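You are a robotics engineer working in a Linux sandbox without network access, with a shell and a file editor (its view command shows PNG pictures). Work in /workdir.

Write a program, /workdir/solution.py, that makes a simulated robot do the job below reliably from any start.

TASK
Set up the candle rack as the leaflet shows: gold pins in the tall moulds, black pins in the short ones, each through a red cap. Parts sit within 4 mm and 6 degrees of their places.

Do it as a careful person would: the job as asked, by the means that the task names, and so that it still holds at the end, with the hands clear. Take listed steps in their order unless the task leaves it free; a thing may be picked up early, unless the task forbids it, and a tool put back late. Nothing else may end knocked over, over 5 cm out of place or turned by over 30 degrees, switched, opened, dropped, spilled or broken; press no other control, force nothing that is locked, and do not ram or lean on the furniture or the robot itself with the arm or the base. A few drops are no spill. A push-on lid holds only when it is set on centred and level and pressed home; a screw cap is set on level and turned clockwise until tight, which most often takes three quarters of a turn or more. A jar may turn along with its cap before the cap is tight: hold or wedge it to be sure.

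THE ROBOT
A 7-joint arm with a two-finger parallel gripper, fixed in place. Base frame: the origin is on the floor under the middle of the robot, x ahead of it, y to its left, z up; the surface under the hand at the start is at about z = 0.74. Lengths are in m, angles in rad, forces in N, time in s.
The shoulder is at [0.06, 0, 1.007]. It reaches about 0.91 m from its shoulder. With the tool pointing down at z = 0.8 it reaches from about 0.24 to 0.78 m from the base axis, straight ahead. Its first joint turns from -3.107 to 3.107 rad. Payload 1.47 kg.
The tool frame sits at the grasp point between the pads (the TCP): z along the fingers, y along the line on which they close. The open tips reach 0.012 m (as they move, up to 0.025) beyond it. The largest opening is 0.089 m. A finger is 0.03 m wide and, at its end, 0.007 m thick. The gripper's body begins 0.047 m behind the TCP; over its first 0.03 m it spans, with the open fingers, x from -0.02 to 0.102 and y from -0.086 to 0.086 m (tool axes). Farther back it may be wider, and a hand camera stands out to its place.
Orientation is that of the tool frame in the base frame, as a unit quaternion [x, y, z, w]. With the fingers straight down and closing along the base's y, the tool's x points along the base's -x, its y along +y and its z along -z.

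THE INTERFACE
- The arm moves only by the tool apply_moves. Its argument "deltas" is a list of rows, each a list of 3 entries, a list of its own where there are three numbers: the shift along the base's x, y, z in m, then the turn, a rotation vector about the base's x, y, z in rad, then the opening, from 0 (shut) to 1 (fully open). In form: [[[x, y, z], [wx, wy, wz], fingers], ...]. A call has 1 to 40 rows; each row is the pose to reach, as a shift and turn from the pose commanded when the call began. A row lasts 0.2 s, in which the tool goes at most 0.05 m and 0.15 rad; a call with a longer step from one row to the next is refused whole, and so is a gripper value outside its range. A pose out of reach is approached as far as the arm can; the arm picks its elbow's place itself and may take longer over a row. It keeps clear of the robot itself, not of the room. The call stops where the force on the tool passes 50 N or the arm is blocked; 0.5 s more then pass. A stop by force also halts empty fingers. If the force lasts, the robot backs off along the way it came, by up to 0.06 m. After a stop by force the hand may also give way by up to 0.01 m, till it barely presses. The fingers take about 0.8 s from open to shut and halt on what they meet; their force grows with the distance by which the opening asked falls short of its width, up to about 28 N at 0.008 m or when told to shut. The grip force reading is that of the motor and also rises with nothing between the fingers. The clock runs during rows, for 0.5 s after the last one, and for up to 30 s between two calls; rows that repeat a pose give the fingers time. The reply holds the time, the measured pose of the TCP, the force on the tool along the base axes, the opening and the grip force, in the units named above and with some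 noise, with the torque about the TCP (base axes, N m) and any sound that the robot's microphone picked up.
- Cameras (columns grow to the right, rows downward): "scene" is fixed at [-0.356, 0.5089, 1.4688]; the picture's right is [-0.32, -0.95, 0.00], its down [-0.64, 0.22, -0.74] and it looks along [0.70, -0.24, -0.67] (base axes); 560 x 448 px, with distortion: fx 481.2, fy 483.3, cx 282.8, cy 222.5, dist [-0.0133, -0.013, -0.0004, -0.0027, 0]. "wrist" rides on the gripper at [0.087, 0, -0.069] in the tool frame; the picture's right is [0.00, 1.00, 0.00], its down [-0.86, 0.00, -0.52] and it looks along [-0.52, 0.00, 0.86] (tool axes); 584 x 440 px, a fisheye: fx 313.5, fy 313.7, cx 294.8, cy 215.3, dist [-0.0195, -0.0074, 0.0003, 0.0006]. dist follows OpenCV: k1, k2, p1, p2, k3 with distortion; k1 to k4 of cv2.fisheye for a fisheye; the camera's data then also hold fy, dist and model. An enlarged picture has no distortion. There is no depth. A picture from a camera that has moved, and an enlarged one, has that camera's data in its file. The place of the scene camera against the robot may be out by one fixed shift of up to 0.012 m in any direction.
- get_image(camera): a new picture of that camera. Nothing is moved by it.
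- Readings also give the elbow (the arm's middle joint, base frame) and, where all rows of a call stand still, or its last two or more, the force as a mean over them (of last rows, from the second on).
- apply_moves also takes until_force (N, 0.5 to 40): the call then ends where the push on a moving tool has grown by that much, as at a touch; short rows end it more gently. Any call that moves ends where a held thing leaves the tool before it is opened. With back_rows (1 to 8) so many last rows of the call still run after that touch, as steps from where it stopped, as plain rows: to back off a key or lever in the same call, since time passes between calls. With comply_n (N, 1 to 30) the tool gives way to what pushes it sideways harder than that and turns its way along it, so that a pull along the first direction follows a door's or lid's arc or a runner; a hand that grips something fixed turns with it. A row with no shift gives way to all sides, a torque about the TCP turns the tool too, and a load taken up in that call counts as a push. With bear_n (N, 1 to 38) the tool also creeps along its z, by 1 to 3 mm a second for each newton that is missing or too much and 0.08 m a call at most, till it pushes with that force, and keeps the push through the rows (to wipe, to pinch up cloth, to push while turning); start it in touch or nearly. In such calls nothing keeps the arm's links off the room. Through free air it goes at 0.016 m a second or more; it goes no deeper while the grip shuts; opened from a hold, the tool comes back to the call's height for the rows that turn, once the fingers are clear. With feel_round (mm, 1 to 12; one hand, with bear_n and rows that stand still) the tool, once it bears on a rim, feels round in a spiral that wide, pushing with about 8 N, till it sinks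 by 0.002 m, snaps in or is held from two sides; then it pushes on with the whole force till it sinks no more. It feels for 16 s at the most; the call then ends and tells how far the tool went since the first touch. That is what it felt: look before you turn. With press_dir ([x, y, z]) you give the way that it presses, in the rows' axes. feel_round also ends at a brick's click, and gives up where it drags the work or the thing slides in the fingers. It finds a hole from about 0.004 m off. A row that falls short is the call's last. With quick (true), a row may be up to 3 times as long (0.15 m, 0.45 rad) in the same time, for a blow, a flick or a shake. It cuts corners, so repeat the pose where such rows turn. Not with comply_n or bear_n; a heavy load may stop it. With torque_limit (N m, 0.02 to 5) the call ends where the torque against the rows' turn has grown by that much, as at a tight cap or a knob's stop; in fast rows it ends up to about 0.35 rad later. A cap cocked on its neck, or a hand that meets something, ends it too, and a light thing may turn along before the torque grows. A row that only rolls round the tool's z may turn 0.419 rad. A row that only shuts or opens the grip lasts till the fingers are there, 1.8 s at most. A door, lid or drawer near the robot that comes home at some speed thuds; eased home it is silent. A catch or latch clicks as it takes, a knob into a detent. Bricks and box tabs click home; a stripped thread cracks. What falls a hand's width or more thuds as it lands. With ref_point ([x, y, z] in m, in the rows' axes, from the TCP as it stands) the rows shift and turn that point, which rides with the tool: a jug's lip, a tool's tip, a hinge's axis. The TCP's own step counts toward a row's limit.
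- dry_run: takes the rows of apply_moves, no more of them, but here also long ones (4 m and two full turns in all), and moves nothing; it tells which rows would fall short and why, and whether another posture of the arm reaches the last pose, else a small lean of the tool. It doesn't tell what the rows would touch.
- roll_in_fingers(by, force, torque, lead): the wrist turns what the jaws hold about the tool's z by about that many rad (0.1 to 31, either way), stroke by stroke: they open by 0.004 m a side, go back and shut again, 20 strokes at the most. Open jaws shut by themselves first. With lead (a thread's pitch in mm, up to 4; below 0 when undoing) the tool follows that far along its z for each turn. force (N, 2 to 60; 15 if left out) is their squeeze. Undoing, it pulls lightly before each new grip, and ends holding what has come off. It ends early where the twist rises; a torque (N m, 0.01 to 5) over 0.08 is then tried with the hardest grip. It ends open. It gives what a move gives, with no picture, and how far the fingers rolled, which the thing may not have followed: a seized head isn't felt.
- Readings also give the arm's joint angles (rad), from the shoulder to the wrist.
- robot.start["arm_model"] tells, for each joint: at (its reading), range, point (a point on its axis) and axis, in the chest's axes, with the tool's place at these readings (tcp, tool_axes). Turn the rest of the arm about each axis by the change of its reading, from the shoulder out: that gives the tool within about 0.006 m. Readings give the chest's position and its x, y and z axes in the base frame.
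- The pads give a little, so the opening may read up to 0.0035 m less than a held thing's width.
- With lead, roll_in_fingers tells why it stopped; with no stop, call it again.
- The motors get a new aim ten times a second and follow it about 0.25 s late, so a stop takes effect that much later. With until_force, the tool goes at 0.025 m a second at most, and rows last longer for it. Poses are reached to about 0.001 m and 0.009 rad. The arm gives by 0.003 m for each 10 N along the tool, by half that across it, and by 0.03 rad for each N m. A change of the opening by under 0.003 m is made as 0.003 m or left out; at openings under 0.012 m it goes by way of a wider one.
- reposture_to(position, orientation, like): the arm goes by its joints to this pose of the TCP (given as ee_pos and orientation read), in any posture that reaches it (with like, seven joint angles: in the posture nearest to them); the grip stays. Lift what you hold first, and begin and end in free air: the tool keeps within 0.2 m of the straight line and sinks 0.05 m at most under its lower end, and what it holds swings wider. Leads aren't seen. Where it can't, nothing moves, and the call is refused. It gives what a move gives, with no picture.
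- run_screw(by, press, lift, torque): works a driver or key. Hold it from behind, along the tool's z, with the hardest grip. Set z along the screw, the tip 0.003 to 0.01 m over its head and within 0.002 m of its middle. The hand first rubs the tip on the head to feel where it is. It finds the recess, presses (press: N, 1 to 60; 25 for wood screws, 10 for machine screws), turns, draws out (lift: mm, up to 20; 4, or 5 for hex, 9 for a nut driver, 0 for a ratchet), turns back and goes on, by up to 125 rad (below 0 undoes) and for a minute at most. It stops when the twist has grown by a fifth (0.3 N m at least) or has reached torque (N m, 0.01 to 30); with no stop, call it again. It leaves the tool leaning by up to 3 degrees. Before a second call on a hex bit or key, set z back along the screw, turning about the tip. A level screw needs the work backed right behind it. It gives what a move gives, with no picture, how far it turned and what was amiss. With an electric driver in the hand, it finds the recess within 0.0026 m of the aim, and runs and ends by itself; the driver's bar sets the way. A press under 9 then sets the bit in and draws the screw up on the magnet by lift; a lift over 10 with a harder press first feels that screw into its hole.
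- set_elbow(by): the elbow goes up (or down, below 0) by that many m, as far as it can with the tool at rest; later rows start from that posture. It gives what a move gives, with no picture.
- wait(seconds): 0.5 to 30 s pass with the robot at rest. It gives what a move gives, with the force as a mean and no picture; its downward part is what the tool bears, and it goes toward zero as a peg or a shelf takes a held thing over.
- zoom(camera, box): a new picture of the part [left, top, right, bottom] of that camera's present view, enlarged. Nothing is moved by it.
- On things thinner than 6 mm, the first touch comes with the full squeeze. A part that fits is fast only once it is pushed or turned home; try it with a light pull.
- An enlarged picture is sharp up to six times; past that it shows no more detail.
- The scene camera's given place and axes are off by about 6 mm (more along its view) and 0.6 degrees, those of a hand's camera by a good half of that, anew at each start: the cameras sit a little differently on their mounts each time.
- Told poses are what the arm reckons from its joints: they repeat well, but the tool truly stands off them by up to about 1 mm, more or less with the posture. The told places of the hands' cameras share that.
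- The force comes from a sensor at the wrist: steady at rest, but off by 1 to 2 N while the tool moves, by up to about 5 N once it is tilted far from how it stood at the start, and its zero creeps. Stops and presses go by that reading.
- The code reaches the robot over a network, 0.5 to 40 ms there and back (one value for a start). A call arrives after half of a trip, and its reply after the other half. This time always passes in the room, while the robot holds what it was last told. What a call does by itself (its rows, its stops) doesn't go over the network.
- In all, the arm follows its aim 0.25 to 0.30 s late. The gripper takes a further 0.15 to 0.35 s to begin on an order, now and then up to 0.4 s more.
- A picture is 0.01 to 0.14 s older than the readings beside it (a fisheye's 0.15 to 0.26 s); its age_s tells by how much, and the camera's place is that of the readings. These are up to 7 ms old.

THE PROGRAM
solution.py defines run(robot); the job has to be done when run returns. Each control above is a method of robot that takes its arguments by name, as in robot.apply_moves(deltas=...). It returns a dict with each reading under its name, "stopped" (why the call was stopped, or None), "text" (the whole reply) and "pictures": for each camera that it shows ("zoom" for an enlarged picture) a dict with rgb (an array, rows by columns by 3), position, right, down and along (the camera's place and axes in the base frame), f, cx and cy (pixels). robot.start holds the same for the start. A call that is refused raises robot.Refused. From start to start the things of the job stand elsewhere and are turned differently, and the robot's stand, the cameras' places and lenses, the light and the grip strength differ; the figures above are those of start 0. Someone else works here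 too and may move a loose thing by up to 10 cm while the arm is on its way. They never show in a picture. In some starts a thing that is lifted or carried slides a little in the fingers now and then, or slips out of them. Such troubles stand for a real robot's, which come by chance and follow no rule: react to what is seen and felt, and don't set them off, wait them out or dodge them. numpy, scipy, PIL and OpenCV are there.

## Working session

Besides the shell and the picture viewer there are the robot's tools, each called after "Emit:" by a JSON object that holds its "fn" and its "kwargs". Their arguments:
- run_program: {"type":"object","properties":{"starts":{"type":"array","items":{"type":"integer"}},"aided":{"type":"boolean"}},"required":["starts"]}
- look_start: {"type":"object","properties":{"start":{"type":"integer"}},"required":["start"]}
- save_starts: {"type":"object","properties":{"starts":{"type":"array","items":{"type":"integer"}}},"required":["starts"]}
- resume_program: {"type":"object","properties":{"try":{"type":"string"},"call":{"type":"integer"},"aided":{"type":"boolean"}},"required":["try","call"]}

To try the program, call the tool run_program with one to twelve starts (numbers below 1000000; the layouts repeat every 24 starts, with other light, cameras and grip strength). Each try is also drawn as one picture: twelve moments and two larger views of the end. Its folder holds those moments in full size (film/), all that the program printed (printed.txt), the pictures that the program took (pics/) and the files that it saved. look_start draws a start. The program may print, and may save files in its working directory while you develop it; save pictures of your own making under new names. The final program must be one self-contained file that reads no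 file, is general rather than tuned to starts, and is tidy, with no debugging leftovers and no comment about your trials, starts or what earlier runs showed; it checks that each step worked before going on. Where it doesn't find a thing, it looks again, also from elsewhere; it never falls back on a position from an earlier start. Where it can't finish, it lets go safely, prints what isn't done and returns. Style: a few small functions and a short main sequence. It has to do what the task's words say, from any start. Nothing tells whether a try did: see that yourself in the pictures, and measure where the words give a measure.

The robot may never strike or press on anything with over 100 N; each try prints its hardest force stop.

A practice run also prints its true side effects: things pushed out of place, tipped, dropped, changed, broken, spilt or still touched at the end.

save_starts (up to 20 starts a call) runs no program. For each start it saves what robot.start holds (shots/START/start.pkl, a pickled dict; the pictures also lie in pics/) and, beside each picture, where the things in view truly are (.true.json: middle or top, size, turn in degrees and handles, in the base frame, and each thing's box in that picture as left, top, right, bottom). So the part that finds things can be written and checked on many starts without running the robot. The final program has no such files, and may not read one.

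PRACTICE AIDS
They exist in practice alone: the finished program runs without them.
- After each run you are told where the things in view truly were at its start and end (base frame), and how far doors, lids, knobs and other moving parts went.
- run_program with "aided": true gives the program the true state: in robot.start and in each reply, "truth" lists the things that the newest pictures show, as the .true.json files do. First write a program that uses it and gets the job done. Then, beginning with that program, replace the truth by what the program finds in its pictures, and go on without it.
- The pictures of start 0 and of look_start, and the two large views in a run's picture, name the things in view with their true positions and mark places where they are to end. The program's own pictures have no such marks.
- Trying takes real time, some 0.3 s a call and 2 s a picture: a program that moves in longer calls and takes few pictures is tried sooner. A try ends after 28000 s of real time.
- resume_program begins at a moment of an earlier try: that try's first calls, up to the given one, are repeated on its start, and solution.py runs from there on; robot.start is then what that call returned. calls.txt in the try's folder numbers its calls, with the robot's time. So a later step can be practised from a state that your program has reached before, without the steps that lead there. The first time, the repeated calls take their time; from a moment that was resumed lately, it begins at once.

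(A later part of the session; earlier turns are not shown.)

```bash
cd /workdir; cat src/a_geometry.py src/b_vision.py
```

```text
"""Sets up the candle rack: plate, moulds, pins and caps, in the order of the leaflet.

Things are found and measured by fitting their edges in pictures of the wrist camera.
A pose is a 4 x 4 matrix; a thing's own frame has its origin in the middle of its underside.
"""
import itertools

import cv2
import numpy as np
from scipy.spatial.transform import Rotation

MM = 0.001
DEG = np.pi / 180
UP = np.array([0.0, 0.0, 1.0])


class Trouble(Exception):
    """A step did not work out."""


# ---------------------------------------------------------------- geometry

def pose(position=(0, 0, 0), turn=(0, 0, 0)):
    T = np.eye(4)
    T[:3, :3] = cv2.Rodrigues(np.array(turn, float))[0]
    T[:3, 3] = position
    return T


def shifted(T, by):
    return pose(by) @ T


def apply(T, points):
    return np.asarray(points) @ T[:3, :3].T + T[:3, 3]


def inverse(T):
    return np.linalg.inv(T)


def unit(v):
    return v / (np.linalg.norm(v, axis=-1, keepdims=True) + 1e-12)


def wrap(angle):
    return (angle + np.pi) % (2 * np.pi) - np.pi


def yaw_of(T):
    return np.arctan2(T[1, 0], T[0, 0])


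def lean_of(T):
    return np.arccos(np.clip(T[2, 2], -1, 1))


def apart(A, B):
    """Level distance between two poses."""
    return np.linalg.norm(A[:2, 3] - B[:2, 3])


def box(x0, x1, y0, y1, z0, z1):
    return [(x0 + x1) / 2, (y0 + y1) / 2, (z0 + z1) / 2,
            abs(x1 - x0) / 2, abs(y1 - y0) / 2, (z1 - z0) / 2, 0, 0]


def disc(radius, z0, z1, x=0, y=0, hole=False):
    return [x, y, (z0 + z1) / 2, radius, radius, (z1 - z0) / 2, 1, hole]


class Shape:
    """Upright boxes and discs, less holes (given in mm), and the level edges that they have."""

    def __init__(self, *parts):
        parts = np.array(parts, float)
        self.centres, self.halves = parts[:, :3] * MM, parts[:, 3:6] * MM
        self.round, self.hole = parts[:, 6] > 0, parts[:, 7] > 0
        self.low = (self.centres - self.halves).min(0)
        self.high = (self.centres + self.halves).max(0)
        outlines = [self._outline(k, side) for k in range(len(parts)) for side in (1, -1)]
        self.points, self.normals, self.on_top = (np.concatenate(a) for a in zip(*outlines))

    def _outline(self, k, side):
        a, b, c = self.halves[k]
        if self.round[k]:
            angles = np.linspace(0, 2 * np.pi, int(12 + a / MM * 2), endpoint=False)
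            normals = np.stack([np.cos(angles), np.sin(angles), 0 * angles], 1)
            points = a * normals
        else:
            xs, ys = (h * np.linspace(-0.9, 0.9, int(2 + h / MM / 3)) for h in (a, b))
            rows = [(x, s * b, 0, 0, s, 0) for s in (1, -1) for x in xs]
            rows += [(s * a, y, 0, s, 0, 0) for s in (1, -1) for y in ys]
            points, normals = np.hsplit(np.array(rows), 2)
        return (points + self.centres[k] + side * c * UP, -normals if self.hole[k] else normals,
                np.full(len(points), side > 0))

    def distance(self, points):
        """Signed distance of points from the surface."""
        q = np.abs(points[..., None, :] - self.centres)
        e = q - self.halves
        e[..., self.round, 0] = np.hypot(q[..., 0], q[..., 1])[..., self.round] - self.halves[self.round, 0]
        e[..., self.round, 1] = -1
        e[..., self.hole, 2] -= 2 * MM
        d = np.linalg.norm(np.maximum(e, 0), axis=-1) + np.minimum(e.max(-1), 0)
        return np.maximum(d[..., ~self.hole].min(-1), -d[..., self.hole].min(-1, initial=1))

    def skin(self, spacing=7 * MM):
        """Points spread over the surface."""
        clouds = []
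        for centre, half, is_round in zip(*(a[~self.hole] for a in (self.centres, self.halves, self.round))):
            grid = np.array(list(itertools.product(*(np.linspace(-1, 1, int(2 + 2 * h / spacing)) for h in half))))
            grid = grid[np.abs(grid).max(1) == 1]
            if is_round:
                grid[:, :2] /= np.maximum(1, np.hypot(grid[:, :1], grid[:, 1:2]))
            clouds.append(centre + grid * half)
        return np.concatenate(clouds)


class Thing:
    def __init__(self, kind, T, shape=None):
        self.kind, self.T, self.shape = kind, T, shape or SHAPES[kind]

    def distance(self, points, within=0.05):
        """Distance of points (base frame) from the thing; exact up to `within`."""
        local = apply(inverse(self.T), points)
        near = ((local > self.shape.low - within) & (local < self.shape.high + within)).all(-1)
        d = np.full(near.shape, float(within))
        d[near] = np.minimum(self.shape.distance(local[near]), within)
        return d


# ---------------------------------------------------------------- the kit and the hand

HOLES = [(x, y) for y in (37, -37) for x in (-74, 0, 74)]
COUNTS = {'tall mould': 3, 'short mould': 3, 'gold pin': 3, 'black pin': 3, 'cap': 6}
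SHAPES = {
    'rack': Shape(box(-128, 128, -72, 72, 4, 24), box(106, 128, -72, 72, 24, 54), box(-128, -106, -72, 72, 24, 54),
                  disc(3, 54, 71, x=117), disc(3, 54, 71, x=-117)),
    'plate': Shape(box(-128, 128, -70, 70, 0, 9), *(disc(23, 0, 9, x, y, hole=True) for x, y in HOLES),
                   *(disc(4.6, 0, 9, x, hole=True) for x in (117, -117))),
    'tall mould': Shape(disc(22, 0, 110), disc(19, 4, 108.8, hole=True)),
    'short mould': Shape(disc(22, 0, 72), disc(19, 4, 70.8, hole=True)),
    'gold pin': Shape(disc(18, 0, 3), disc(2, 3, 130)),
    'black pin': Shape(disc(18, 0, 3), disc(2, 3, 92)),
    'cap': Shape(disc(26, 0, 13), disc(19, 9, 13, hole=True)),
    'battens': Shape(box(-50, 50, -64, 64, -14, 0)),
    'leaflet': Shape(*(box(-212, 212, 0.5 * z, 200, z, z + 20) for z in range(0, 300, 20))),
}


def fingertip(opening):
    """How far the fingertips reach beyond the TCP at that opening."""
    return np.interp(opening / MM, [0, 18, 36, 49, 58, 71, 89], [24, 24.7, 23.9, 22.4, 20.9, 18.2, 12]) * MM


def hand_shape(opening):
    """The gripper and its camera in the tool frame."""
    pad, tip = opening / 2 / MM, fingertip(opening) / MM
    finger = [(15, 7, 13, 0), (15, 13, 36, 13), (13, 21, 52, 36), (9, 34, 62, 46), (8, 48 - pad / 8, 95, 56)]
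    return Shape(*(box(-x, x, s * pad, s * (pad + y), tip - back, tip - front)
                   for x, y, back, front in finger for s in (1, -1)),
                 box(-23, 23, -50, 50, -85, -47), box(-40, 40, -52, 52, -230, -85),
                 box(-56, -30, -18, 18, -130, -78), box(71, 103, -12, 12, -88, -54), box(40, 80, -6, 6, -125, -80))


# ---------------------------------------------------------------- vision

class View:
    """A picture, its camera, and what of the robot stands in it. `mount` corrects the camera's told pose."""

    def __init__(self, picture, mount, hand=()):
        self.picture, self.mount, self.hand = picture, mount, list(hand)
        self.image = cv2.GaussianBlur(picture['rgb'].astype(np.float32), (0, 0), 0.8)
        self.told = pose(picture['position'])
        self.told[:3, :3] = Rotation.from_matrix(np.transpose([picture[k] for k in ('right', 'down', 'along')])).as_matrix()

    @property
    def eye(self):
        return (self.told @ self.mount)[:3, 3]

    def project(self, points, mount=None):
        q = apply(inverse(self.told @ (self.mount if mount is None else mount)), points)
        if self.picture.get('model') == 'fisheye':
            r = np.hypot(q[..., 0], q[..., 1]) + 1e-9
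            angle = np.minimum(np.arctan2(r, q[..., 2]), 1.5)
            scale = angle * np.polyval([*self.picture['dist'][::-1], 1], angle ** 2) / r
        else:
            scale = 1 / np.maximum(q[..., 2], MM)
        f = self.picture['f']
        return q[..., :2] * scale[..., None] * [f, self.picture.get('fy', f)] + [self.picture['cx'], self.picture['cy']]

    def sample(self, pixels, image=None):
        pixels = pixels.astype(np.float32)
        return cv2.remap(self.image if image is None else image, pixels[..., 0], pixels[..., 1],
                         cv2.INTER_LINEAR, borderMode=cv2.BORDER_REPLICATE)

    def frames(self, points):
        pixels = self.project(points)
        return ((pixels > 4) & (pixels < np.array(self.image.shape[1::-1]) - 5)).all(-1)

    def sees(self, points, others=(), own=None):
        """Which points lie in the picture, hidden neither by the hand, nor by others, nor by their own thing."""
        seen = self.frames(points)
        lengths = np.linalg.norm(points - self.eye, axis=1, keepdims=True) - 0.04
        steps = np.minimum(np.arange(2.5 * MM, lengths.max(), 3 * MM), lengths)
        rays = points[:, None] + unit(self.eye - points)[:, None] * steps[..., None]
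        for thing, margin in [(t, MM) for t in (*self.hand, *others)] + [(own, -0.1 * MM)] * bool(own):
            seen[seen] = thing.distance(rays[seen], 2 * MM).min(1, initial=1) > margin
        return seen

    def colour(self, points):
        return np.median(self.sample(self.project(points)[None])[0], axis=0)

    def edges_near(self, points, tangents, reach):
        """The picture's edges within `reach` (m) of a model's: their pixels and normals, and which were found."""
        pixels = self.project(points)
        along = unit(self.project(points + 0.1 * MM * tangents) - pixels)
        across = along[:, ::-1] * [1, -1]
        span = max(2.0, reach * self.picture['f'] / np.linalg.norm(points.mean(0) - self.eye))
        steps = np.arange(-np.ceil(span) - 2, np.ceil(span) + 2.1, 0.5)
        line = pixels[:, None] + steps[:, None] * across[:, None]
        profile = sum(self.sample(line + k * along[:, None]) for k in (-2, -1, 0, 1, 2)) / 5
        slope = np.linalg.norm(profile[:, 2:] - profile[:, :-2], axis=-1)
        before, middle, after, steps = slope[:, :-2], slope[:, 1:-1], slope[:, 2:], steps[2:-2]
        peaks = middle * (middle >= before) * (middle > after)
        best = np.arange(len(points)), (peaks * np.exp(-(steps / span) ** 2)).argmax(1)
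        bend = np.minimum(before[best] - 2 * middle[best] + after[best], -1e-6)
        offset = steps[best[1]] + np.clip(0.25 * (before[best] - after[best]) / bend, -0.5, 0.5)
        return pixels + offset[:, None] * across, across, peaks[best] > 2.5


def visible_edges(thing, view, others):
    """Points and tangents, in the thing's frame, of those of its edges and flanks that the view shows."""
    shape = thing.shape
    eye = apply(inverse(thing.T), view.eye)
    keep = shape.on_top | ((shape.normals * unit(eye - shape.points)).sum(1) > 0.05)
    points, tangents = shape.points[keep], np.cross(UP, shape.normals[keep])
    for k in np.flatnonzero(shape.round & ~shape.hole & (shape.halves[:, 2] > 0.02)):
        (radius, _, half), level = shape.halves[k], (eye - shape.centres[k]) * [1, 1, 0]
        angle = np.arccos(min(1, radius / np.linalg.norm(level)))
        flanks = [shape.centres[k] + radius * apply(pose(turn=side * angle * UP), unit(level)) + z * UP
                  for side in (1, -1) for z in np.arange(2 * MM - half, half - 4 * MM, 4 * MM)]
        points, tangents = np.vstack([points, flanks]), np.vstack([tangents, [UP] * len(flanks)])
    seen = view.sees(apply(thing.T, points), others, thing)
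    return points[seen], tangents[seen]


def solve(residuals, count, scale):
    """Robust least squares; the unknowns are in units of their prior spread."""
    x = np.zeros(count)
    r0 = residuals(x)
    J = np.stack([(residuals(0.01 * e) - r0) / 0.01 for e in np.eye(count)], 1)
    for _ in range(12):
        weight = 0.1 / scale ** 2 / (1 + ((r0 + J @ x) / scale) ** 2) ** 2
        x = -np.linalg.solve(J.T * weight @ J + np.eye(count), J.T * weight @ r0)
    return x


def fit(thing, views, spread, others=(), reaches=(3, 1.5, 0.7, 0.4), mount_spread=(0,) * 6):
    """Moves a thing (by about `spread`: mm and degrees in its own frame) till its edges lie on those in the views.

    With a mount_spread the camera's mount is fitted too. Returns the share of its edges that match.
    """
    spreads = np.array([*spread, *mount_spread]) * np.tile([MM] * 3 + [DEG] * 3, 2)
    free = np.flatnonzero(spreads)
    models = [(view, *visible_edges(thing, view, others)) for view in views]
    models = [model for model in models if len(model[1]) > 8]
    if not models:
        return 0.0
    mount, top = views[0].mount, thing.shape.high[2] * UP

    def changes(x):
        d = np.zeros(12)
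        d[free] = x * spreads[free]
        return thing.T @ pose(top + d[:3], d[3:6]) @ pose(-top), mount @ pose(d[6:9], d[9:])

    def residuals(x):
        T, M = changes(x)
        return np.concatenate([np.where(found, ((view.project(apply(T, points), M) - pixels) * across).sum(1), 1e3)
                               for (view, points, _), (pixels, across, found) in zip(models, matches)])

    for reach in reaches:
        matches = [view.edges_near(apply(thing.T, points), tangents @ thing.T[:3, :3].T, reach * MM)
                   for view, points, tangents in models]
        pixel = np.mean([np.linalg.norm(thing.T[:3, 3] - view.eye) / view.picture['f'] for view, _, _ in models])
        scale = max(0.7, 0.5 * reach * MM / pixel)
        thing.T, mount[:] = changes(solve(residuals, len(free), scale))
    return np.mean(np.abs(residuals(np.zeros(len(free)))) < max(0.8, 0.2 * MM / pixel))


# For each kind: the mix of red, green and blue in which it outshines the mat, the heights of its plainest
# edges above the table (mm), the height at which it rests (mm), and a test of the colour just inside these edges.
LOOKS = {
    'plate': ((1, -0.5, -0.5), (23,), 14, lambda r, g, b: r > 1.15 * g),
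    'rack': ((1, 0, 0), (24, 54), 0, lambda r, g, b: r > 1.2 * b),
    'leaflet': ((0.3, 0, 0.7), (0,), 0, lambda r, g, b: min(r, b) > 0.75 * g > 60),
    'tall mould': ((1, 0, 0), (110,), 0, lambda r, g, b: r < 1.4 * g and b > 0.7 * g),
    'short mould': ((1, 0, 0), (72,), 0, lambda r, g, b: r < 1.4 * g and b > 0.7 * g),
    'gold pin': ((1, 0, -0.5), (3,), 0, lambda r, g, b: b < 0.6 * g and r < 1.8 * g),
    'black pin': ((1.5, -2, 0), (3,), 0, lambda r, g, b: 0.75 * g < r < 1.35 * g and 0.75 * g < b < 110),
    'cap': ((1, -0.5, -0.5), (13,), 0, lambda r, g, b: r > 1.7 * g),
}


def spot(kind, views, table, centre, span, step, yaws=(0.0,), count=1):
    """Slides a kind's outline over the views, as seen from above. Returns the best (score, thing) pairs."""
    tint, heights, rest, _ = LOOKS[kind]
    shape, contrast = SHAPES[kind], 30 if kind == 'leaflet' else 8
    axis = np.arange(-span, span, step)
    grid = np.stack(np.meshgrid(centre[0] + axis, centre[1] + axis, [table]), -1)[:, :, 0]
    fields, outlines = [], []
    for height in heights:
        plane, field, cover = grid + height * MM * UP, 0, 0
        for view in views:
            framed = view.frames(plane)[..., None]
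            tinted = cv2.GaussianBlur(view.picture['rgb'] @ np.float32(tint), (0, 0), step / (3 * MM))
            flat = cv2.GaussianBlur(view.sample(view.project(plane), tinted), (0, 0), 0.6)
            slope = np.stack(np.gradient(flat)[::-1], -1) * framed
            field, cover = field + slope / np.sqrt((slope ** 2).sum(-1, keepdims=True) + contrast ** 2), cover + framed
        fields.append(np.float32(field / np.maximum(1, cover)))
        level = (np.abs(shape.points[:, 2] - (height - rest) * MM) < 1.5 * MM) & (shape.on_top == (height > 0))
        level &= shape.distance(shape.points + MM * (2 * UP - shape.normals)) > 0 if height else shape.points[:, 1] == 0
        outlines.append((shape.points[level], shape.normals[level]))
    radius = int(np.hypot(*shape.high[:2]) / step) + 2
    scores = np.zeros((len(yaws), len(axis), len(axis)), np.float32)
    for score, yaw in zip(scores, yaws):
        turn = pose(turn=yaw * UP)
        for field, (points, normals) in zip(fields, outlines):
            kernel = np.zeros((2 * radius + 1, 2 * radius + 1, 2), np.float32)
            columns, rows = (np.rint(apply(turn, points)[:, :2] / step).astype(int) + radius).T
            np.add.at(kernel, (rows, columns), -apply(turn, normals)[:, :2] / sum(len(p) for p, _ in outlines))
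            score += sum(cv2.filter2D(field[..., k], -1, kernel[..., k], borderType=cv2.BORDER_CONSTANT) for k in (0, 1))
    best, found = scores.max(0), []
    for _ in range(count):
        at = np.unravel_index(best.argmax(), best.shape)
        found.append((best[at], Thing(kind, pose(grid[at] + rest * MM * UP, yaws[scores[:, at[0], at[1]].argmax()] * UP))))
        cv2.circle(best, (int(at[1]), int(at[0])), int(0.02 / step), -1, -1)
    return found


def spot_parts(views, table, known):
    """The moulds, pins and caps that stand on the table in these views, apart from the known things."""
    candidates = [(score, part, view) for kind in COUNTS for view in views
                  for score, part in spot(kind, [view], table, view.eye, 0.39, 1.5 * MM, count=COUNTS[kind] + 3)
                  if score > 0.6]
    parts = []
    for score, part, view in sorted(candidates, key=lambda c: -c[0]):
        colour_fits, shape = LOOKS[part.kind][3], part.shape
        rim = shape.on_top & (np.hypot(*shape.points.T[:2]) > shape.high[0] - 0.1 * MM)
        inset = 1.5 * MM if 'mould' in part.kind else 3.5 * MM
        face = apply(part.T, shape.points[rim] - inset * shape.normals[rim])
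        if (all(apart(part.T, other.T) > 0.03 for other in parts) and colour_fits(*view.colour(face))
                and view.sees(face, known + parts).mean() > 0.6
                and all(other.distance(face).min() > 0 for other in known)):
            fit(part, [view], (2, 2, 0, 0, 0, 0), known + parts, reaches=(1.5, 1))
            part.score = score
            parts.append(part)
    return parts
```

```bash
cd /workdir; cat src/c_arm.py src/d_bench.py
```

```text
# ---------------------------------------------------------------- the arm

SHOULDER = np.array([0.06, 0.0, 1.007])
FULL_OPENING = 0.0888
FINGERS_DOWN = np.diag([1.0, -1.0, -1.0, 1.0])
MOST_TWIST = 140 * DEG


def bearing(position):
    return np.arctan2(*(position - SHOULDER)[1::-1])


def radius_of(position):
    return np.hypot(*(position - SHOULDER)[:2])


def around(angle, radius, z):
    return np.array([SHOULDER[0] + radius * np.cos(angle), SHOULDER[1] + radius * np.sin(angle), z])


def hand_pose(position, twist=0.0, lean=0.0):
    """With no twist the camera is on the side away from the robot; with a lean the fingers point to that side."""
    return pose(position, (bearing(position) + twist) * UP) @ pose(turn=(0, -lean, 0)) @ FINGERS_DOWN


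def twist_of(T):
    return wrap(yaw_of(T) - bearing(T[:3, 3]))


def reachable(T):
    """Whether the wrist, 0.247 m behind the TCP and 0.076 m off its axis, is within the bent arm's span."""
    span = SHOULDER - apply(T, (0, 0, -0.247))
    return np.hypot(span @ T[:3, 2], np.linalg.norm(np.cross(span, T[:3, 2])) - 0.076) < 0.637


def drawn_in(T):
    """The pose, moved toward the robot till it is in reach."""
    while not reachable(T):
        T = shifted(T, 2 * MM * unit((SHOULDER - T[:3, 3]) * [1, 1, 0]))
    return T


def sweep(A, B, step=0.03):
    """Poses from A to B, round the shoulder, that start and end gently."""
    def polar(T):
        rest = pose(turn=-yaw_of(T) * UP) @ T @ FINGERS_DOWN
        return np.array([bearing(T[:3, 3]), radius_of(T[:3, 3]), T[2, 3], twist_of(T), *cv2.Rodrigues(rest[:3, :3])[0][:, 0]])

    a, b = polar(A), polar(B)
    d = b - a
    length = np.linalg.norm([d[0] * max(a[1], b[1]), d[1], d[2]])
    turn = max(abs(d[0] + d[3]), abs(d[3])) + np.linalg.norm(d[4:])
    count = int(np.ceil(np.pi / 2 * max(length / step, turn / 0.13)))
    way = [a + d * (1 - np.cos(np.pi * k / count)) / 2 for k in range(1, count + 1)]
    return [drawn_in(pose(around(*c[:3]), (c[0] + c[3]) * UP) @ pose(turn=c[4:]) @ FINGERS_DOWN) for c in way]


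def clearance(poses, skin, things):
    """The least distance between the things and a skin (tool frame) at these poses of the tool."""
    points = np.concatenate([apply(T, skin) for T in poses])
    return min(thing.distance(points, 0.03).min() for thing in things) if things else 0.03


class Arm:
    """The robot, and what it holds: `held` lies at `grip` in the tool frame."""

    def __init__(self, robot):
        self.robot, self.mount = robot, np.eye(4)
        self.held, self.grip, self.opening = None, None, FULL_OPENING
        self.note(robot.start)
        self.camera = inverse(self.T) @ View(robot.start['pictures']['wrist'], self.mount).told
        self.lens = robot.start['pictures']['wrist']

    def note(self, reply):
        self.T, self.width = pose(reply['ee_pos']), reply['width']
        self.T[:3, :3] = Rotation.from_quat(reply['orientation']).as_matrix()
        if self.held:
            self.held.T = self.T @ self.grip

    def follow(self, poses, **options):
        """Moves through the poses. Returns whether the asked force stopped the move."""
        for first in range(0, len(poses), 38):
            rows = [[(T[:3, 3] - self.T[:3, 3]).tolist(), cv2.Rodrigues(T[:3, :3] @ self.T[:3, :3].T)[0][:, 0].tolist(),
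                     self.opening / FULL_OPENING] for T in poses[first:first + 38]]
            reply = self.robot.apply_moves(deltas=rows + rows[-1:] * 2, **options)
            self.note(reply)
            stop = reply['stopped'] or ''
            if 'left the tool' in stop:
                kind, self.held = self.held.kind if self.held else 'part', None
                raise Trouble(f'the {kind} slipped out of the fingers')
            if 'as was asked' in stop:
                return True
            if stop:
                raise Trouble(stop)
        return False

    def open(self, opening):
        self.opening, self.held = min(opening, FULL_OPENING), None
        self.follow([self.T])

    def shut(self):
        self.opening = 0.0
        self.follow([self.T] * 3)

    def skin(self):
        points = hand_shape(max(self.width, 0)).skin()
        return np.vstack([points, apply(self.grip, self.held.shape.skin())]) if self.held else points

    def travel(self, goal, things, floor):
        """Goes up till the hand and its load are above `floor` and clear of the things, across, and down to the goal."""
        skin = self.skin()
        lowest = min((skin @ T[2, :3]).min() for T in (self.T, goal))
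        for height in max(self.T[2, 3], goal[2, 3], floor - lowest) + np.arange(0, 0.2, 0.025):
            up, over = (shifted(T, (height - T[2, 3]) * UP) for T in (self.T, goal))
            across = sweep(up, over)
            if clearance(across + [drawn_in(over)], skin, things) > 0.015:
                break
        else:
            raise Trouble('there is no free way for the hand')
        self.follow(sweep(self.T, up, 0.02) + across + sweep(over, goal, 0.025))
        if np.linalg.norm(self.T[:3, 3] - drawn_in(goal)[:3, 3]) > 0.01:
            raise Trouble('the arm fell short of its aim')

    def bring(self, goal, point=(0, 0, 0), tolerance=0.4 * MM):
        """Goes to a goal nearby, level at the greater height, and corrects till that point of the tool is there."""
        rise = (goal[2, 3] - self.T[2, 3]) * UP
        corner = shifted(self.T, rise) if rise[2] > 0 else shifted(goal, -rise)
        self.follow(sweep(self.T, corner, 0.015) + sweep(corner, goal, 0.015))
        for _ in range(5):
            error = apply(goal, point) - apply(self.T, point)
            if np.linalg.norm(error * [1, 1, 0.2]) < tolerance:
                break
            self.follow([shifted(self.T, 0.8 * error)])

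    def lower(self, depth, force):
        """Goes down by that depth, slowly at both ends. Returns whether a touch stopped it."""
        slow = np.arange(1, 10) * MM
        depths = np.linspace(0, depth, int(depth / MM) + 2)[1:] if depth < 0.03 else \
            [*slow, *np.linspace(0.01, depth - 0.01, 19), *(depth - slow[-2::-1]), depth]
        return self.follow([shifted(self.T, -d * UP) for d in depths], until_force=force)

    def rise(self, height):
        self.follow(sweep(self.T, shifted(self.T, height * UP), 0.015))

    def look(self, *things):
        """A view from the wrist: the whole picture, or an enlarged one of these things."""
        hand = [Thing('hand', self.T, hand_shape(max(self.width, 0)))]
        if not things:
            return View(self.robot.get_image(camera='wrist')['pictures']['wrist'], self.mount, hand)
        wide = View(self.lens, self.mount)
        wide.told = self.T @ self.camera
        pixels = np.concatenate([wide.project(apply(thing.T, thing.shape.points)) for thing in things])
        size = np.array(wide.image.shape[1::-1])
        half = np.clip(np.ptp(pixels, axis=0).max() / 2 + 22, 48, 200)
        middle = np.clip((pixels.min(0) + pixels.max(0)) / 2, half, size - half)
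        frame = [int(v) for v in (*(middle - half), *(middle + half))]
        return View(self.robot.zoom(camera='wrist', box=frame)['pictures']['zoom'], self.mount, hand)


# ---------------------------------------------------------------- what stands where

class Bench:
    """What is known of the table: `fixed` things, the `built` rack with all that is in it, and `loose` parts."""

    def __init__(self, arm):
        self.arm, self.table = arm, 0.74
        self.fixed, self.built, self.loose = [], [], []
        self.sector = self.mat_sector(View(arm.robot.start['pictures']['scene'], np.eye(4)))

    def others(self, *but):
        return [t for t in self.fixed + self.built + self.loose if t not in but and t is not self.arm.held]

    def travel(self, goal):
        self.arm.travel(goal, self.others(), self.table + 0.15)

    def mat_sector(self, view):
        """The bearings between which the scene camera shows the teal mat."""
        angles = np.arange(-130, 131, 5) * DEG
        points = np.array([[around(a, r, self.table) for r in np.arange(0.3, 0.75, 0.02)] for a in angles])
        r, g, b = np.moveaxis(view.sample(view.project(points)), -1, 0)
        on_mat = angles[((np.minimum(g, b) - r > 0.04 * (r + g + b)) & view.frames(points)).mean(1) > 0.2]
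        return (on_mat.min(), on_mat.max()) if len(on_mat) > 8 else (-90 * DEG, 90 * DEG)

    def overview(self, attempt=0):
        """Views from a far and a near row along the mat; later attempts look from other places."""
        angles = np.linspace(self.sector[0] + 0.2, self.sector[1] - 0.2, 4 + attempt)
        if bearing(self.arm.T[:3, 3]) > angles.mean():
            angles = angles[::-1]
        views = []
        for radius, lean, row in [(0.54 - 0.04 * attempt, 25, angles), (0.34 + 0.03 * attempt, 20, angles[::-1])]:
            for angle in row:
                self.travel(hand_pose(around(angle, radius, self.table + 0.34), 0, lean * DEG))
                views.append(self.arm.look())
        return views

    def find(self, kind, views, yaws=np.arange(0, 180, 3) * DEG, raised=0.0):
        centre = around(np.mean(self.sector), 0.45, 0)
        return spot(kind, views, self.table + raised, centre, 0.65, 4 * MM, yaws)[0][1]

    def find_plate(self, views):
        """The plate after a fall: on its trestle, on the table, on the rack or aslant."""
        plates = [self.find('plate', views, raised=z * MM) for z in (0, -14, 15, 30, 45)]
        shares = [fit(p, views, (5, 5, 8, 6, 6, 3), self.built, reaches=(10, 8, 6, 4, 3, 2, 1, 1)) for p in plates]
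        return [plates[np.argmax(shares)]] if max(shares) > 0.45 else []

    def calibrate(self):
        """Fits the wrist camera's mount and the table's height on the plate, seen from all sides."""
        for attempt in range(3):
            views = self.overview(attempt)
            plate = self.find('plate', views)
            close = []
            for twist, lean in [(0, 25), (60, 0), (120, 0), (0, 0), (-60, 0), (-120, 0)]:
                T = hand_pose(plate.T[:3, 3], twist * DEG, lean * DEG)
                self.travel(T @ pose(-apply(self.arm.camera, (0, 0, 0.31))))
                close.append(self.arm.look(plate))
            self.arm.mount[:] = np.eye(4)
            fit(plate, close + views, (10, 10, 10, 0, 0, 3), reaches=(15, 12, 10, 8, 6, 4, 3, 1.5, 0.7, 0.4),
                mount_spread=(5, 5, 8, 1, 1, 1))
            if fit(plate, close + views, (1, 1, 1, 0, 0, 1), reaches=(0.7, 0.4), mount_spread=(1,) * 6) > 0.6:
                self.table = plate.T[2, 3] - LOOKS['plate'][2] * MM
                self.loose, self.fixed = [plate], [Thing('battens', plate.T)]
                return views
        raise Trouble('the plate was not found')

    def find_rack(self, views):
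        """Finds the rack, with its y pointing away from the robot, and the leaflet behind it."""
        for attempt in range(1, 4):
            rack = self.find('rack', views)
            if fit(rack, views, (5, 5, 0, 0, 0, 2), reaches=(6, 3, 2, 1)) > 0.4:
                away = bearing(rack.T[:3, 3]) - np.pi / 2
                if np.cos(yaw_of(rack.T) - away) < 0:
                    rack.T = rack.T @ pose(turn=np.pi * UP)
                self.built = [rack]
                self.fixed.append(self.find('leaflet', views, away + np.arange(-70, 70, 1.5) * DEG))
                return
            views = self.overview(attempt)
        raise Trouble('the rack was not found')

    def find_parts(self, views=None):
        """Finds all loose parts anew, looking from more places while one is missing."""
        if not views:
            views = self.overview()
            self.loose = self.find_plate(views) if len(self.built) == 1 else []
        known = self.others()
        wanted = {kind: count - sum(t.kind == kind for t in self.built) for kind, count in COUNTS.items()}
        for attempt in range(1, 2):
            parts = spot_parts(views, self.table, known)
            found = [[p for p in parts if p.kind == kind][:count] for kind, count in wanted.items()]
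            self.loose = [t for t in self.loose if t.kind == 'plate'] + sum(found, [])
            if sum(map(len, found)) == sum(wanted.values()) or attempt == 1:
                return
            views = views + self.overview(attempt)

    def notice(self, view):
        """Takes note of parts that stand where none was known."""
        for part in spot_parts([view], self.table, self.others()):
            if part.score > 0.75 and all(apart(part.T, t.T) > 0.02 for t in self.loose):
                self.loose.append(part)

    def shift_rack(self, change, but):
        for thing in self.built:
            if thing is not but:
                thing.T = change @ thing.T

    def free_spot(self, part):
        """A place for the part on the table, well in reach and clear of all else."""
        things = self.others(part)
        hull = cv2.convexHull(np.float32([t.T[:2, 3] for t in things + [part] if t.kind != 'leaflet'] + self.stood))
        spots = np.array([p for a in np.arange(*self.sector, 2 * DEG) for r in np.arange(0.32, 0.66, 0.02)
                          for p in [around(a, r, self.table)] if cv2.pointPolygonTest(hull, tuple(p[:2]), False) >= 0])
        room = np.min([t.distance(spots + 3 * MM * UP, 0.1) for t in things], axis=0)
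        return spots[np.argmax(room - 0.05 * np.linalg.norm(spots - part.T[:3, 3], axis=1))]
```

```bash
cd /workdir; cat src/e_job.py src/z_debug.py; cat dev/replay.py dev/common.py dev/ed.py
```

```text
# ---------------------------------------------------------------- picking and placing

# For each kind, in mm: its width between the fingers, the room left beside it when they are open, how far the
# fingertips reach below its top, how far above its seat it may first meet something, and how far above that it is eyed.
HANDLING = {
    'plate': (37, 10, 20, 17, 72),
    'tall mould': (44, 7, 32, 39, 15),
    'short mould': (44, 7, 28, 39, 15),
    'gold pin': (4, 13, 19, 106, 12),
    'black pin': (4, 13, 19, 68, 12),
    'cap': (52, 7, 10.5, 32, 45),
}
HANDLING = {kind: np.array(sizes) * MM for kind, sizes in HANDLING.items()}


def grip_for(kind, lean):
    """Where a part lies in the tool frame when the leaning fingers hold it by its top."""
    width, _, bite, _, _ = HANDLING[kind]
    across = 0.015 * np.sin(lean)
    edge = SHAPES[kind].high[2] - bite + (0.015 - across) * np.sin(lean)
    return inverse(pose(edge * UP, (0, -lean, 0)) @ FINGERS_DOWN @ pose((across, 0, -fingertip(width))))


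def best_hold(bench, part, place, grip, lift):
    """The turn of the part at that place which leaves the open hand the most room, and that room (None if none does)."""
    width, gap = HANDLING[part.kind][:2]
    skin = np.vstack([hand_shape(width + 2 * gap).skin(), hand_shape(width).skin()])
    things = [t for t in bench.others(part) if apart(t.T, place) > (0.01 if t.kind in COUNTS else -1)]
    if part.kind == 'plate':
        things = [t for t in things if t.kind != 'battens']
        yaws = yaw_of(place) + np.array([0, np.pi])
    else:
        yaws = bearing(place[:3, 3]) + np.arange(-135, 136, 15) * DEG
    options = []
    for yaw in yaws:
        turned = pose(place[:3, 3], yaw * UP)
        T = turned @ inverse(grip)
        if abs(twist_of(T)) < MOST_TWIST and reachable(T) and reachable(shifted(T, lift * UP)):
            room = clearance([T], skin, things)
            options.append((min(room, 0.015) - 3 * MM * abs(twist_of(T)), room, turned))
    _, room, turned = max(options, key=lambda option: option[0], default=(0, -1, None))
    return turned if room > 2 * MM else None


def plan(bench, part, seat):
    """How to hold the part: (grip, its turned pose, whether it can go straight to its seat held like that)."""
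    _, _, bite, entry, gap = HANDLING[part.kind]
    for lean in (0,) if part.kind == 'plate' else (0, 8, 15, 24, 32, 40, 48):
        grip = grip_for(part.kind, lean * DEG)
        turned = best_hold(bench, part, part.T, grip, bite + 0.02)
        if turned is not None and (lean > 15 or best_hold(bench, part, seat, grip, entry + gap) is not None):
            return grip, turned, lean <= 15
    raise Trouble(f'the hand has no room at the {part.kind}')


def pick(bench, part, seat):
    """Looks at the part, takes it and lifts it. Returns whether it can go straight to its seat."""
    arm, (width, gap, bite, _, _) = bench.arm, HANDLING[part.kind]
    grip, turned, direct = plan(bench, part, seat)
    T = turned @ inverse(grip)
    arm.open(width + 2 * gap)
    bench.travel(shifted(T, max(bite + 0.02, bench.table + 0.185 - T[2, 3]) * UP))
    bench.notice(arm.look())
    grip, turned, direct = plan(bench, part, seat)
    part.T, T = turned, turned @ inverse(grip)
    bench.travel(shifted(T, (bite + 0.02) * UP))
    spread = (3, 3, 0.5, 0, 0, 1 if part.kind == 'plate' else 0)
    if fit(part, [arm.look(part)], spread, bench.others(part)) < 0.5:
        bench.loose.remove(part)
        raise Trouble(f'the {part.kind} is not where it was')
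    T = part.T @ inverse(grip)
    arm.bring(shifted(T, (bite + 4 * MM) * UP), tolerance=0.8 * MM)
    if arm.lower(arm.T[2, 3] - T[2, 3], 4):
        raise Trouble(f'a finger met something at the {part.kind}')
    arm.shut()
    if not width - 4.5 * MM < arm.width < width + 3 * MM:
        raise Trouble(f'the fingers did not get the {part.kind}')
    arm.held, arm.grip = part, inverse(arm.T) @ part.T
    arm.grip[1, 3] = 0
    bench.loose.remove(part)
    return direct


def measure_grip(arm, views):
    """Finds how the part really lies in the fingers."""
    part, grip = arm.held, arm.grip
    spread = (2, 1, 2, 0.5, 1.5, 1 if part.kind == 'plate' else 0)
    share = fit(part, views, spread)
    if share < 0.4:
        raise Trouble(f'the {part.kind} is not seen in the fingers')
    arm.grip = inverse(arm.T) @ part.T


def let_go(bench, things):
    arm, part = bench.arm, bench.arm.held
    _, gap, bite, _, _ = HANDLING[part.kind]
    arm.open(arm.width + 1.6 * gap)
    things.append(part)
    arm.rise(bite + 0.035)
    return part


def set_down(bench):
    """Stands the held part on a free spot of the table."""
    arm, part = bench.arm, bench.arm.held
    spot = bench.fixed[0].T if part.kind == 'plate' else pose(bench.free_spot(part))
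    turned = best_hold(bench, part, spot, arm.grip, 0.02)
    if turned is None:
        raise Trouble(f'there is no free spot for the {part.kind}')
    bench.travel(shifted(turned, 0.02 * UP) @ inverse(arm.grip))
    arm.lower(0.025, 3)
    let_go(bench, bench.loose)


def insert(bench, seat_on, base):
    """Lowers the held part into its seat, which lies at `seat_on` in the frame of `base`."""
    arm, part = bench.arm, bench.arm.held
    _, _, _, entry, gap = HANDLING[part.kind]
    turned = best_hold(bench, part, base.T @ seat_on, arm.grip, entry + gap)
    if turned is None:
        raise Trouble(f'the hand has no room to seat the {part.kind}')
    seat_on = inverse(base.T) @ turned
    lookout = pose((0.045 * (part.kind == 'plate'), 0, entry + gap))
    bench.travel(turned @ lookout @ inverse(arm.grip))
    for attempt, aside in enumerate(SEARCH):
        if attempt % 4 == 0:
            if attempt:
                arm.bring(base.T @ seat_on @ lookout @ inverse(arm.grip), tolerance=3 * MM)
            views = [arm.look()]
            if part.kind != 'plate':
                views.append(arm.look(part, base) if base.kind != 'plate' else arm.look(part))
            measure_grip(arm, views[-1:])
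            spread = (2, 2, 0.5, 0, 0, 0 if base.kind in COUNTS else 0.7)
            before = base.T
            if fit(base, views, spread, bench.others(base) + [part]) < 0.35:
                raise Trouble(f'the {base.kind} is not where it was')
            if base.kind not in COUNTS:
                bench.shift_rack(base.T @ inverse(before), base)
        seat = base.T @ seat_on @ pose((*aside, 0))
        arm.bring(shifted(seat, (entry + 2.5 * MM) * UP) @ inverse(arm.grip), arm.grip[:3, 3])
        arm.lower(part.T[2, 3] - seat[2, 3] + 4 * MM, 5 if part.kind == 'plate' else 3)
        if part.T[2, 3] - seat[2, 3] < 3.5 * MM:
            part.T = base.T @ seat_on
            return let_go(bench, bench.built)
        arm.rise(max(0, seat[2, 3] + entry + 2.5 * MM - part.T[2, 3]))
    raise Trouble(f'the {part.kind} does not go in')


SEARCH = np.array([(0, 0), (1, 0), (-1, 0), (0, 1), (0, 0), (0, -1), (2, 0), (-2, 0)]) * MM


def install(bench, kind, base, seat_on):
    """Puts one part of that kind into its seat and checks that it sits there."""
    arm = bench.arm
    for attempt in range(6):
        try:
            parts = [t for t in bench.loose if t.kind == kind]
            if not parts:
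                raise Trouble(f'no {kind} was found')
            part = min(parts, key=lambda t: radius_of(t.T[:3, 3]))
            if not pick(bench, part, base.T @ seat_on):
                set_down(bench)
                continue
            insert(bench, seat_on, base)
            spread = (1.5, 1.5, 1.5, 0, 0, 0.5 if kind == 'plate' else 0)
            fit(part, [arm.look(part)], spread, bench.others(part))
            return part
        except Trouble as trouble:
            print(f'{trouble}; looking again')
            if 'was found' in str(trouble) or attempt > 2:
                if arm.held:
                    set_down(bench)
                return None
            if arm.held:
                set_down(bench)
            else:
                arm.open(arm.width + 0.012)
                arm.rise(0.05)
            bench.find_parts()
    raise Trouble(f'a {kind} could not be put in')


def run(robot):
    arm = Arm(robot)
    bench = Bench(arm)
    try:
        start = hand_pose(around(bearing(arm.T[:3, 3]), 0.4, bench.table + 0.36))
        arm.note(robot.reposture_to(position=start[:3, 3].tolist(), orientation=Rotation.from_matrix(start[:3, :3]).as_quat().tolist(),
                                    like=[bearing(start[:3, 3]), -0.4, 0, 2.0, 0, 1.4, 0]))
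        arm.shut()
        views = bench.calibrate()
        bench.find_rack(views)
        bench.find_parts(views)
        bench.stood = [t.T[:2, 3] for t in bench.loose]
        plate = install(bench, 'plate', bench.built[0], pose(54 * MM * UP))
        moulds = [install(bench, 'tall mould' if y > 0 else 'short mould', plate, plate_seat(bench, plate, x, y)) for x, y in HOLES]
        moulds = [m for m in moulds if m]
        for mould in moulds:
            install(bench, 'gold pin' if mould.kind == 'tall mould' else 'black pin', mould, pose(4 * MM * UP))
        for mould in moulds:
            install(bench, 'cap', mould, pose((mould.shape.high[2] - 9 * MM) * UP))
        arm.rise(0.1)
    except (Trouble, robot.Refused) as trouble:
        print('Not done:', trouble)


def plate_seat(bench, plate, x, y):
    side = np.sign(plate.T[:3, 1] @ bench.built[0].T[:3, 1])
    return pose(np.array([side * x, side * y, -30]) * MM)


# ================================================================ DEVELOPMENT ONLY
import pickle as _pickle, sys as _sys, time as _time, traceback as _tb
_LOG, _CALLS, _DRAW = [], [], []
_print = print
def _r(a, n=1): return np.round(np.asarray(a, float), n).tolist()
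def log(*a): _LOG.append(f'[{len(_CALLS)}] ' + ' '.join(str(x) for x in a))
def print(*a): log('PRINT', *a); _print(f'[{len(_CALLS)}]', *a)
class _Rec:
    def __init__(s, robot): s._r = robot; s.start = robot.start; s.Refused = robot.Refused
    def __getattr__(s, name):
        def call(**kw):
            rep = getattr(s._r, name)(**kw)
            lean = dict(rep)
            if 'pictures' in rep: lean['pictures'] = {c: {k: v for k, v in p.items() if k != 'rgb'} for c, p in rep['pictures'].items()}
            _CALLS.append((name, kw, lean))
            if rep.get('stopped') and 'as was asked' not in rep['stopped']: log('STOP', rep['stopped'], rep.get('ee_pos'))
            if 'ound' in rep.get('text', '') and name == 'apply_moves' and 'sound' in rep: log('SOUND', rep['sound'])
            return rep
        return call
_fit = fit
def fit(thing, views, spread, others=(), **kw):
    T0 = thing.T.copy(); q = _fit(thing, views, spread, others, **kw); D = inverse(T0) @ thing.T
    who = _sys._getframe(1).f_code.co_name
    if who != 'spot_parts':
        log(' fit', who, thing.kind, 'q%.2f' % q, 'd', _r(D[:3, 3] / MM), _r(cv2.Rodrigues(D[:3, :3])[0].ravel() / DEG), 'at', _r(thing.T[:3, 3] / MM))
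        if _DRAW: _DRAW[0](len(_CALLS), who, thing, views, others, q)
    return q
_lower = Arm.lower
def _lw(self, depth, force):
    T0 = self.T.copy(); hit = _lower(self, depth, force); c = _CALLS[-1][2]
    pt = self.grip[:3, 3] if self.held else np.zeros(3)
    log(' lower', _r(depth / MM), 'hit' if hit else 'free', 'moved', _r((apply(self.T, pt) - apply(T0, pt)) / MM), 'F', c['force'], 'w', c['width'])
    return hit
Arm.lower = _lw
_bring = Arm.bring
def _br(self, goal, point=(0, 0, 0), **kw):
    n = len(_CALLS); _bring(self, goal, point, **kw)
    log(' bring', len(_CALLS) - n, 'calls err', _r((apply(goal, point) - apply(self.T, point)) / MM, 2), _r(cv2.Rodrigues(goal[:3, :3] @ self.T[:3, :3].T)[0].ravel() / DEG))
Arm.bring = _br
_shut = Arm.shut
def _sh(self): _shut(self); log(' shut w', self.width, 'F', _CALLS[-1][2]['force'])
Arm.shut = _sh
_pick = pick
def pick(bench, part, seat):
    log('PICK', part.kind, _r(part.T[:3, 3] / MM, 0), 'r', _r(radius_of(part.T[:3, 3]), 3), 't', _CALLS[-1][2].get('t'))
    r = _pick(bench, part, seat); log(' held twist', _r(twist_of(bench.arm.T) / DEG, 0), 'lean', _r(180 - lean_of(bench.arm.T) / DEG, 0), r); return r
_spot_parts = spot_parts
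def spot_parts(views, table, known):
    r = _spot_parts(views, table, known)
    log(' spot', len(views), ' '.join('%s%d(%d,%d)' % (p.kind[0] + p.kind[-1], 100 * p.score, *(p.T[:2, 3] / MM)) for p in r)); return r
_run = run
def run(robot):
    t = _time.time()
    try: _run(_Rec(robot))
    except Exception: log(_tb.format_exc()); _print(_tb.format_exc()[-700:])
    _print('calls', len(_CALLS), 'real', round(_time.time() - t))
    if not _DRAW:
        open('log.txt', 'w').write('\n'.join(_LOG) + '\n')
        st = dict(robot.start); st['pictures'] = {c: {k: v for k, v in p.items() if k != 'rgb'} for c, p in st['pictures'].items()}
        _pickle.dump((st, _CALLS), open('calls.pkl', 'wb'))
# usage: replay.py rundir [first last] [who/kind filter]  -> replays recorded replies; draws fits between the calls first..last
from common import *
import argparse
ap=argparse.ArgumentParser(); ap.add_argument('run'); ap.add_argument('first',type=int); ap.add_argument('last',type=int); ap.add_argument('-f',default=''); ap.add_argument('-c',type=int,default=3); ap.add_argument('-s',type=float,default=1); ap.add_argument('-own',action='store_true'); ap.add_argument('-q',action='store_true')
A=ap.parse_args()
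run_dir=A.run if os.path.isdir(A.run) else 'runs/'+A.run
code=open(run_dir+'/solution.py').read() if A.own else source()+open('/workdir/src/z_debug.py').read()
exec(compile(code,'sol','exec'))
st,calls=pickle.load(open(run_dir+'/calls.pkl','rb'))
files=[f for f in sorted(glob.glob(run_dir+'/pics/*.png'),key=lambda f:int(os.path.basename(f).split('_')[0])) if '/000_' not in f]
class End(BaseException): pass
class Fake:
    Refused=type('Refused',(Exception,),{})
    def __init__(s):
        s.start=st; s.i=0; s.k=0
        for c in st['pictures']: st['pictures'][c]['rgb']=cv2.imread(f'{run_dir}/pics/000_{c}.png')[:,:,::-1].copy()
    def __getattr__(s,name):
        def call(**kw):
            if s.i>=min(len(calls),A.last): raise End()
            n,k,rep=calls[s.i]; s.i+=1
            if n!=name: _print('diverged at',s.i,n,name); raise End()
            rep=dict(rep)
            if rep.get('pictures'):
                rep['pictures']={c:dict(p) for c,p in rep['pictures'].items()}
                for c,p in rep['pictures'].items(): p['rgb']=cv2.imread(files[s.k])[:,:,::-1].copy(); p['file']=files[s.k]; s.k+=1
            return rep
        return call
ims=[]; FITS=[]
def overlay(thing,v,others,label=''):
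    im=v.picture['rgb'][:,:,::-1].copy(); P,Tn=visible_edges(thing,v,others)
    if len(P)>2:
        W=apply(thing.T,P); uv=v.project(W); px,n,ok=v.edges_near(W,Tn@thing.T[:3,:3].T,0.5*MM); r=abs(((uv-px)*n).sum(1))
        for p,g in zip(uv,ok&(r<1)): cv2.circle(im,(int(p[0]*16),int(p[1]*16)),18,(0,255,0) if g else (255,0,255),-1,cv2.LINE_AA,4)
    cv2.putText(im,label,(4,16),0,0.55,(0,255,255),1,cv2.LINE_AA); return im
def draw(n,who,thing,views,others,q):
    if n>=A.first and all(w in who+' '+thing.kind for w in A.f.split()):
        for v in views[:6]: ims.append(overlay(thing,v,others,f"{n} {who} {thing.kind} {q:.2f} {os.path.basename(v.picture['file'])[:3]}"))
_DRAW.append(draw)
try: run(Fake())
except End: pass
if not A.q: _print('\n'.join(l[:170] for l in _LOG if int(l[1:l.index(']')])>=A.first))
if ims: mont(ims,'m.png',min(A.c,len(ims)),A.s)
import sys,glob,json,time,pickle,os
sys.path.insert(0,'/workdir'); sys.path.insert(0,'/workdir/dev')
import numpy as np, cv2
from mont import mont
def load(f):
    d=json.load(open(f.replace('.png','.json'))); d['rgb']=cv2.imread(f)[:,:,::-1].copy()
    return d
def source(): return ''.join(open(f).read() for f in sorted(glob.glob('/workdir/src/[a-y]_*.py')))
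def truth(s):
    T={}
    for f in glob.glob(f'/workdir/shots/{s%24}/pics/*.true.json'):
        for t in json.load(open(f))['things']: T[tuple(t['centre'])]=t
    return list(T.values())
def sub(f,a,b):
    f='/workdir/src/'+f; s=open(f).read(); assert s.count(a)==1,(f,s.count(a),a); open(f,'w').write(s.replace(a,b))
def between(f,a,b,new):
    f='/workdir/src/'+f; s=open(f).read(); i=s.index(a); j=s.index(b,i) if b else len(s); open(f,'w').write(s[:i]+new+s[j:])
```

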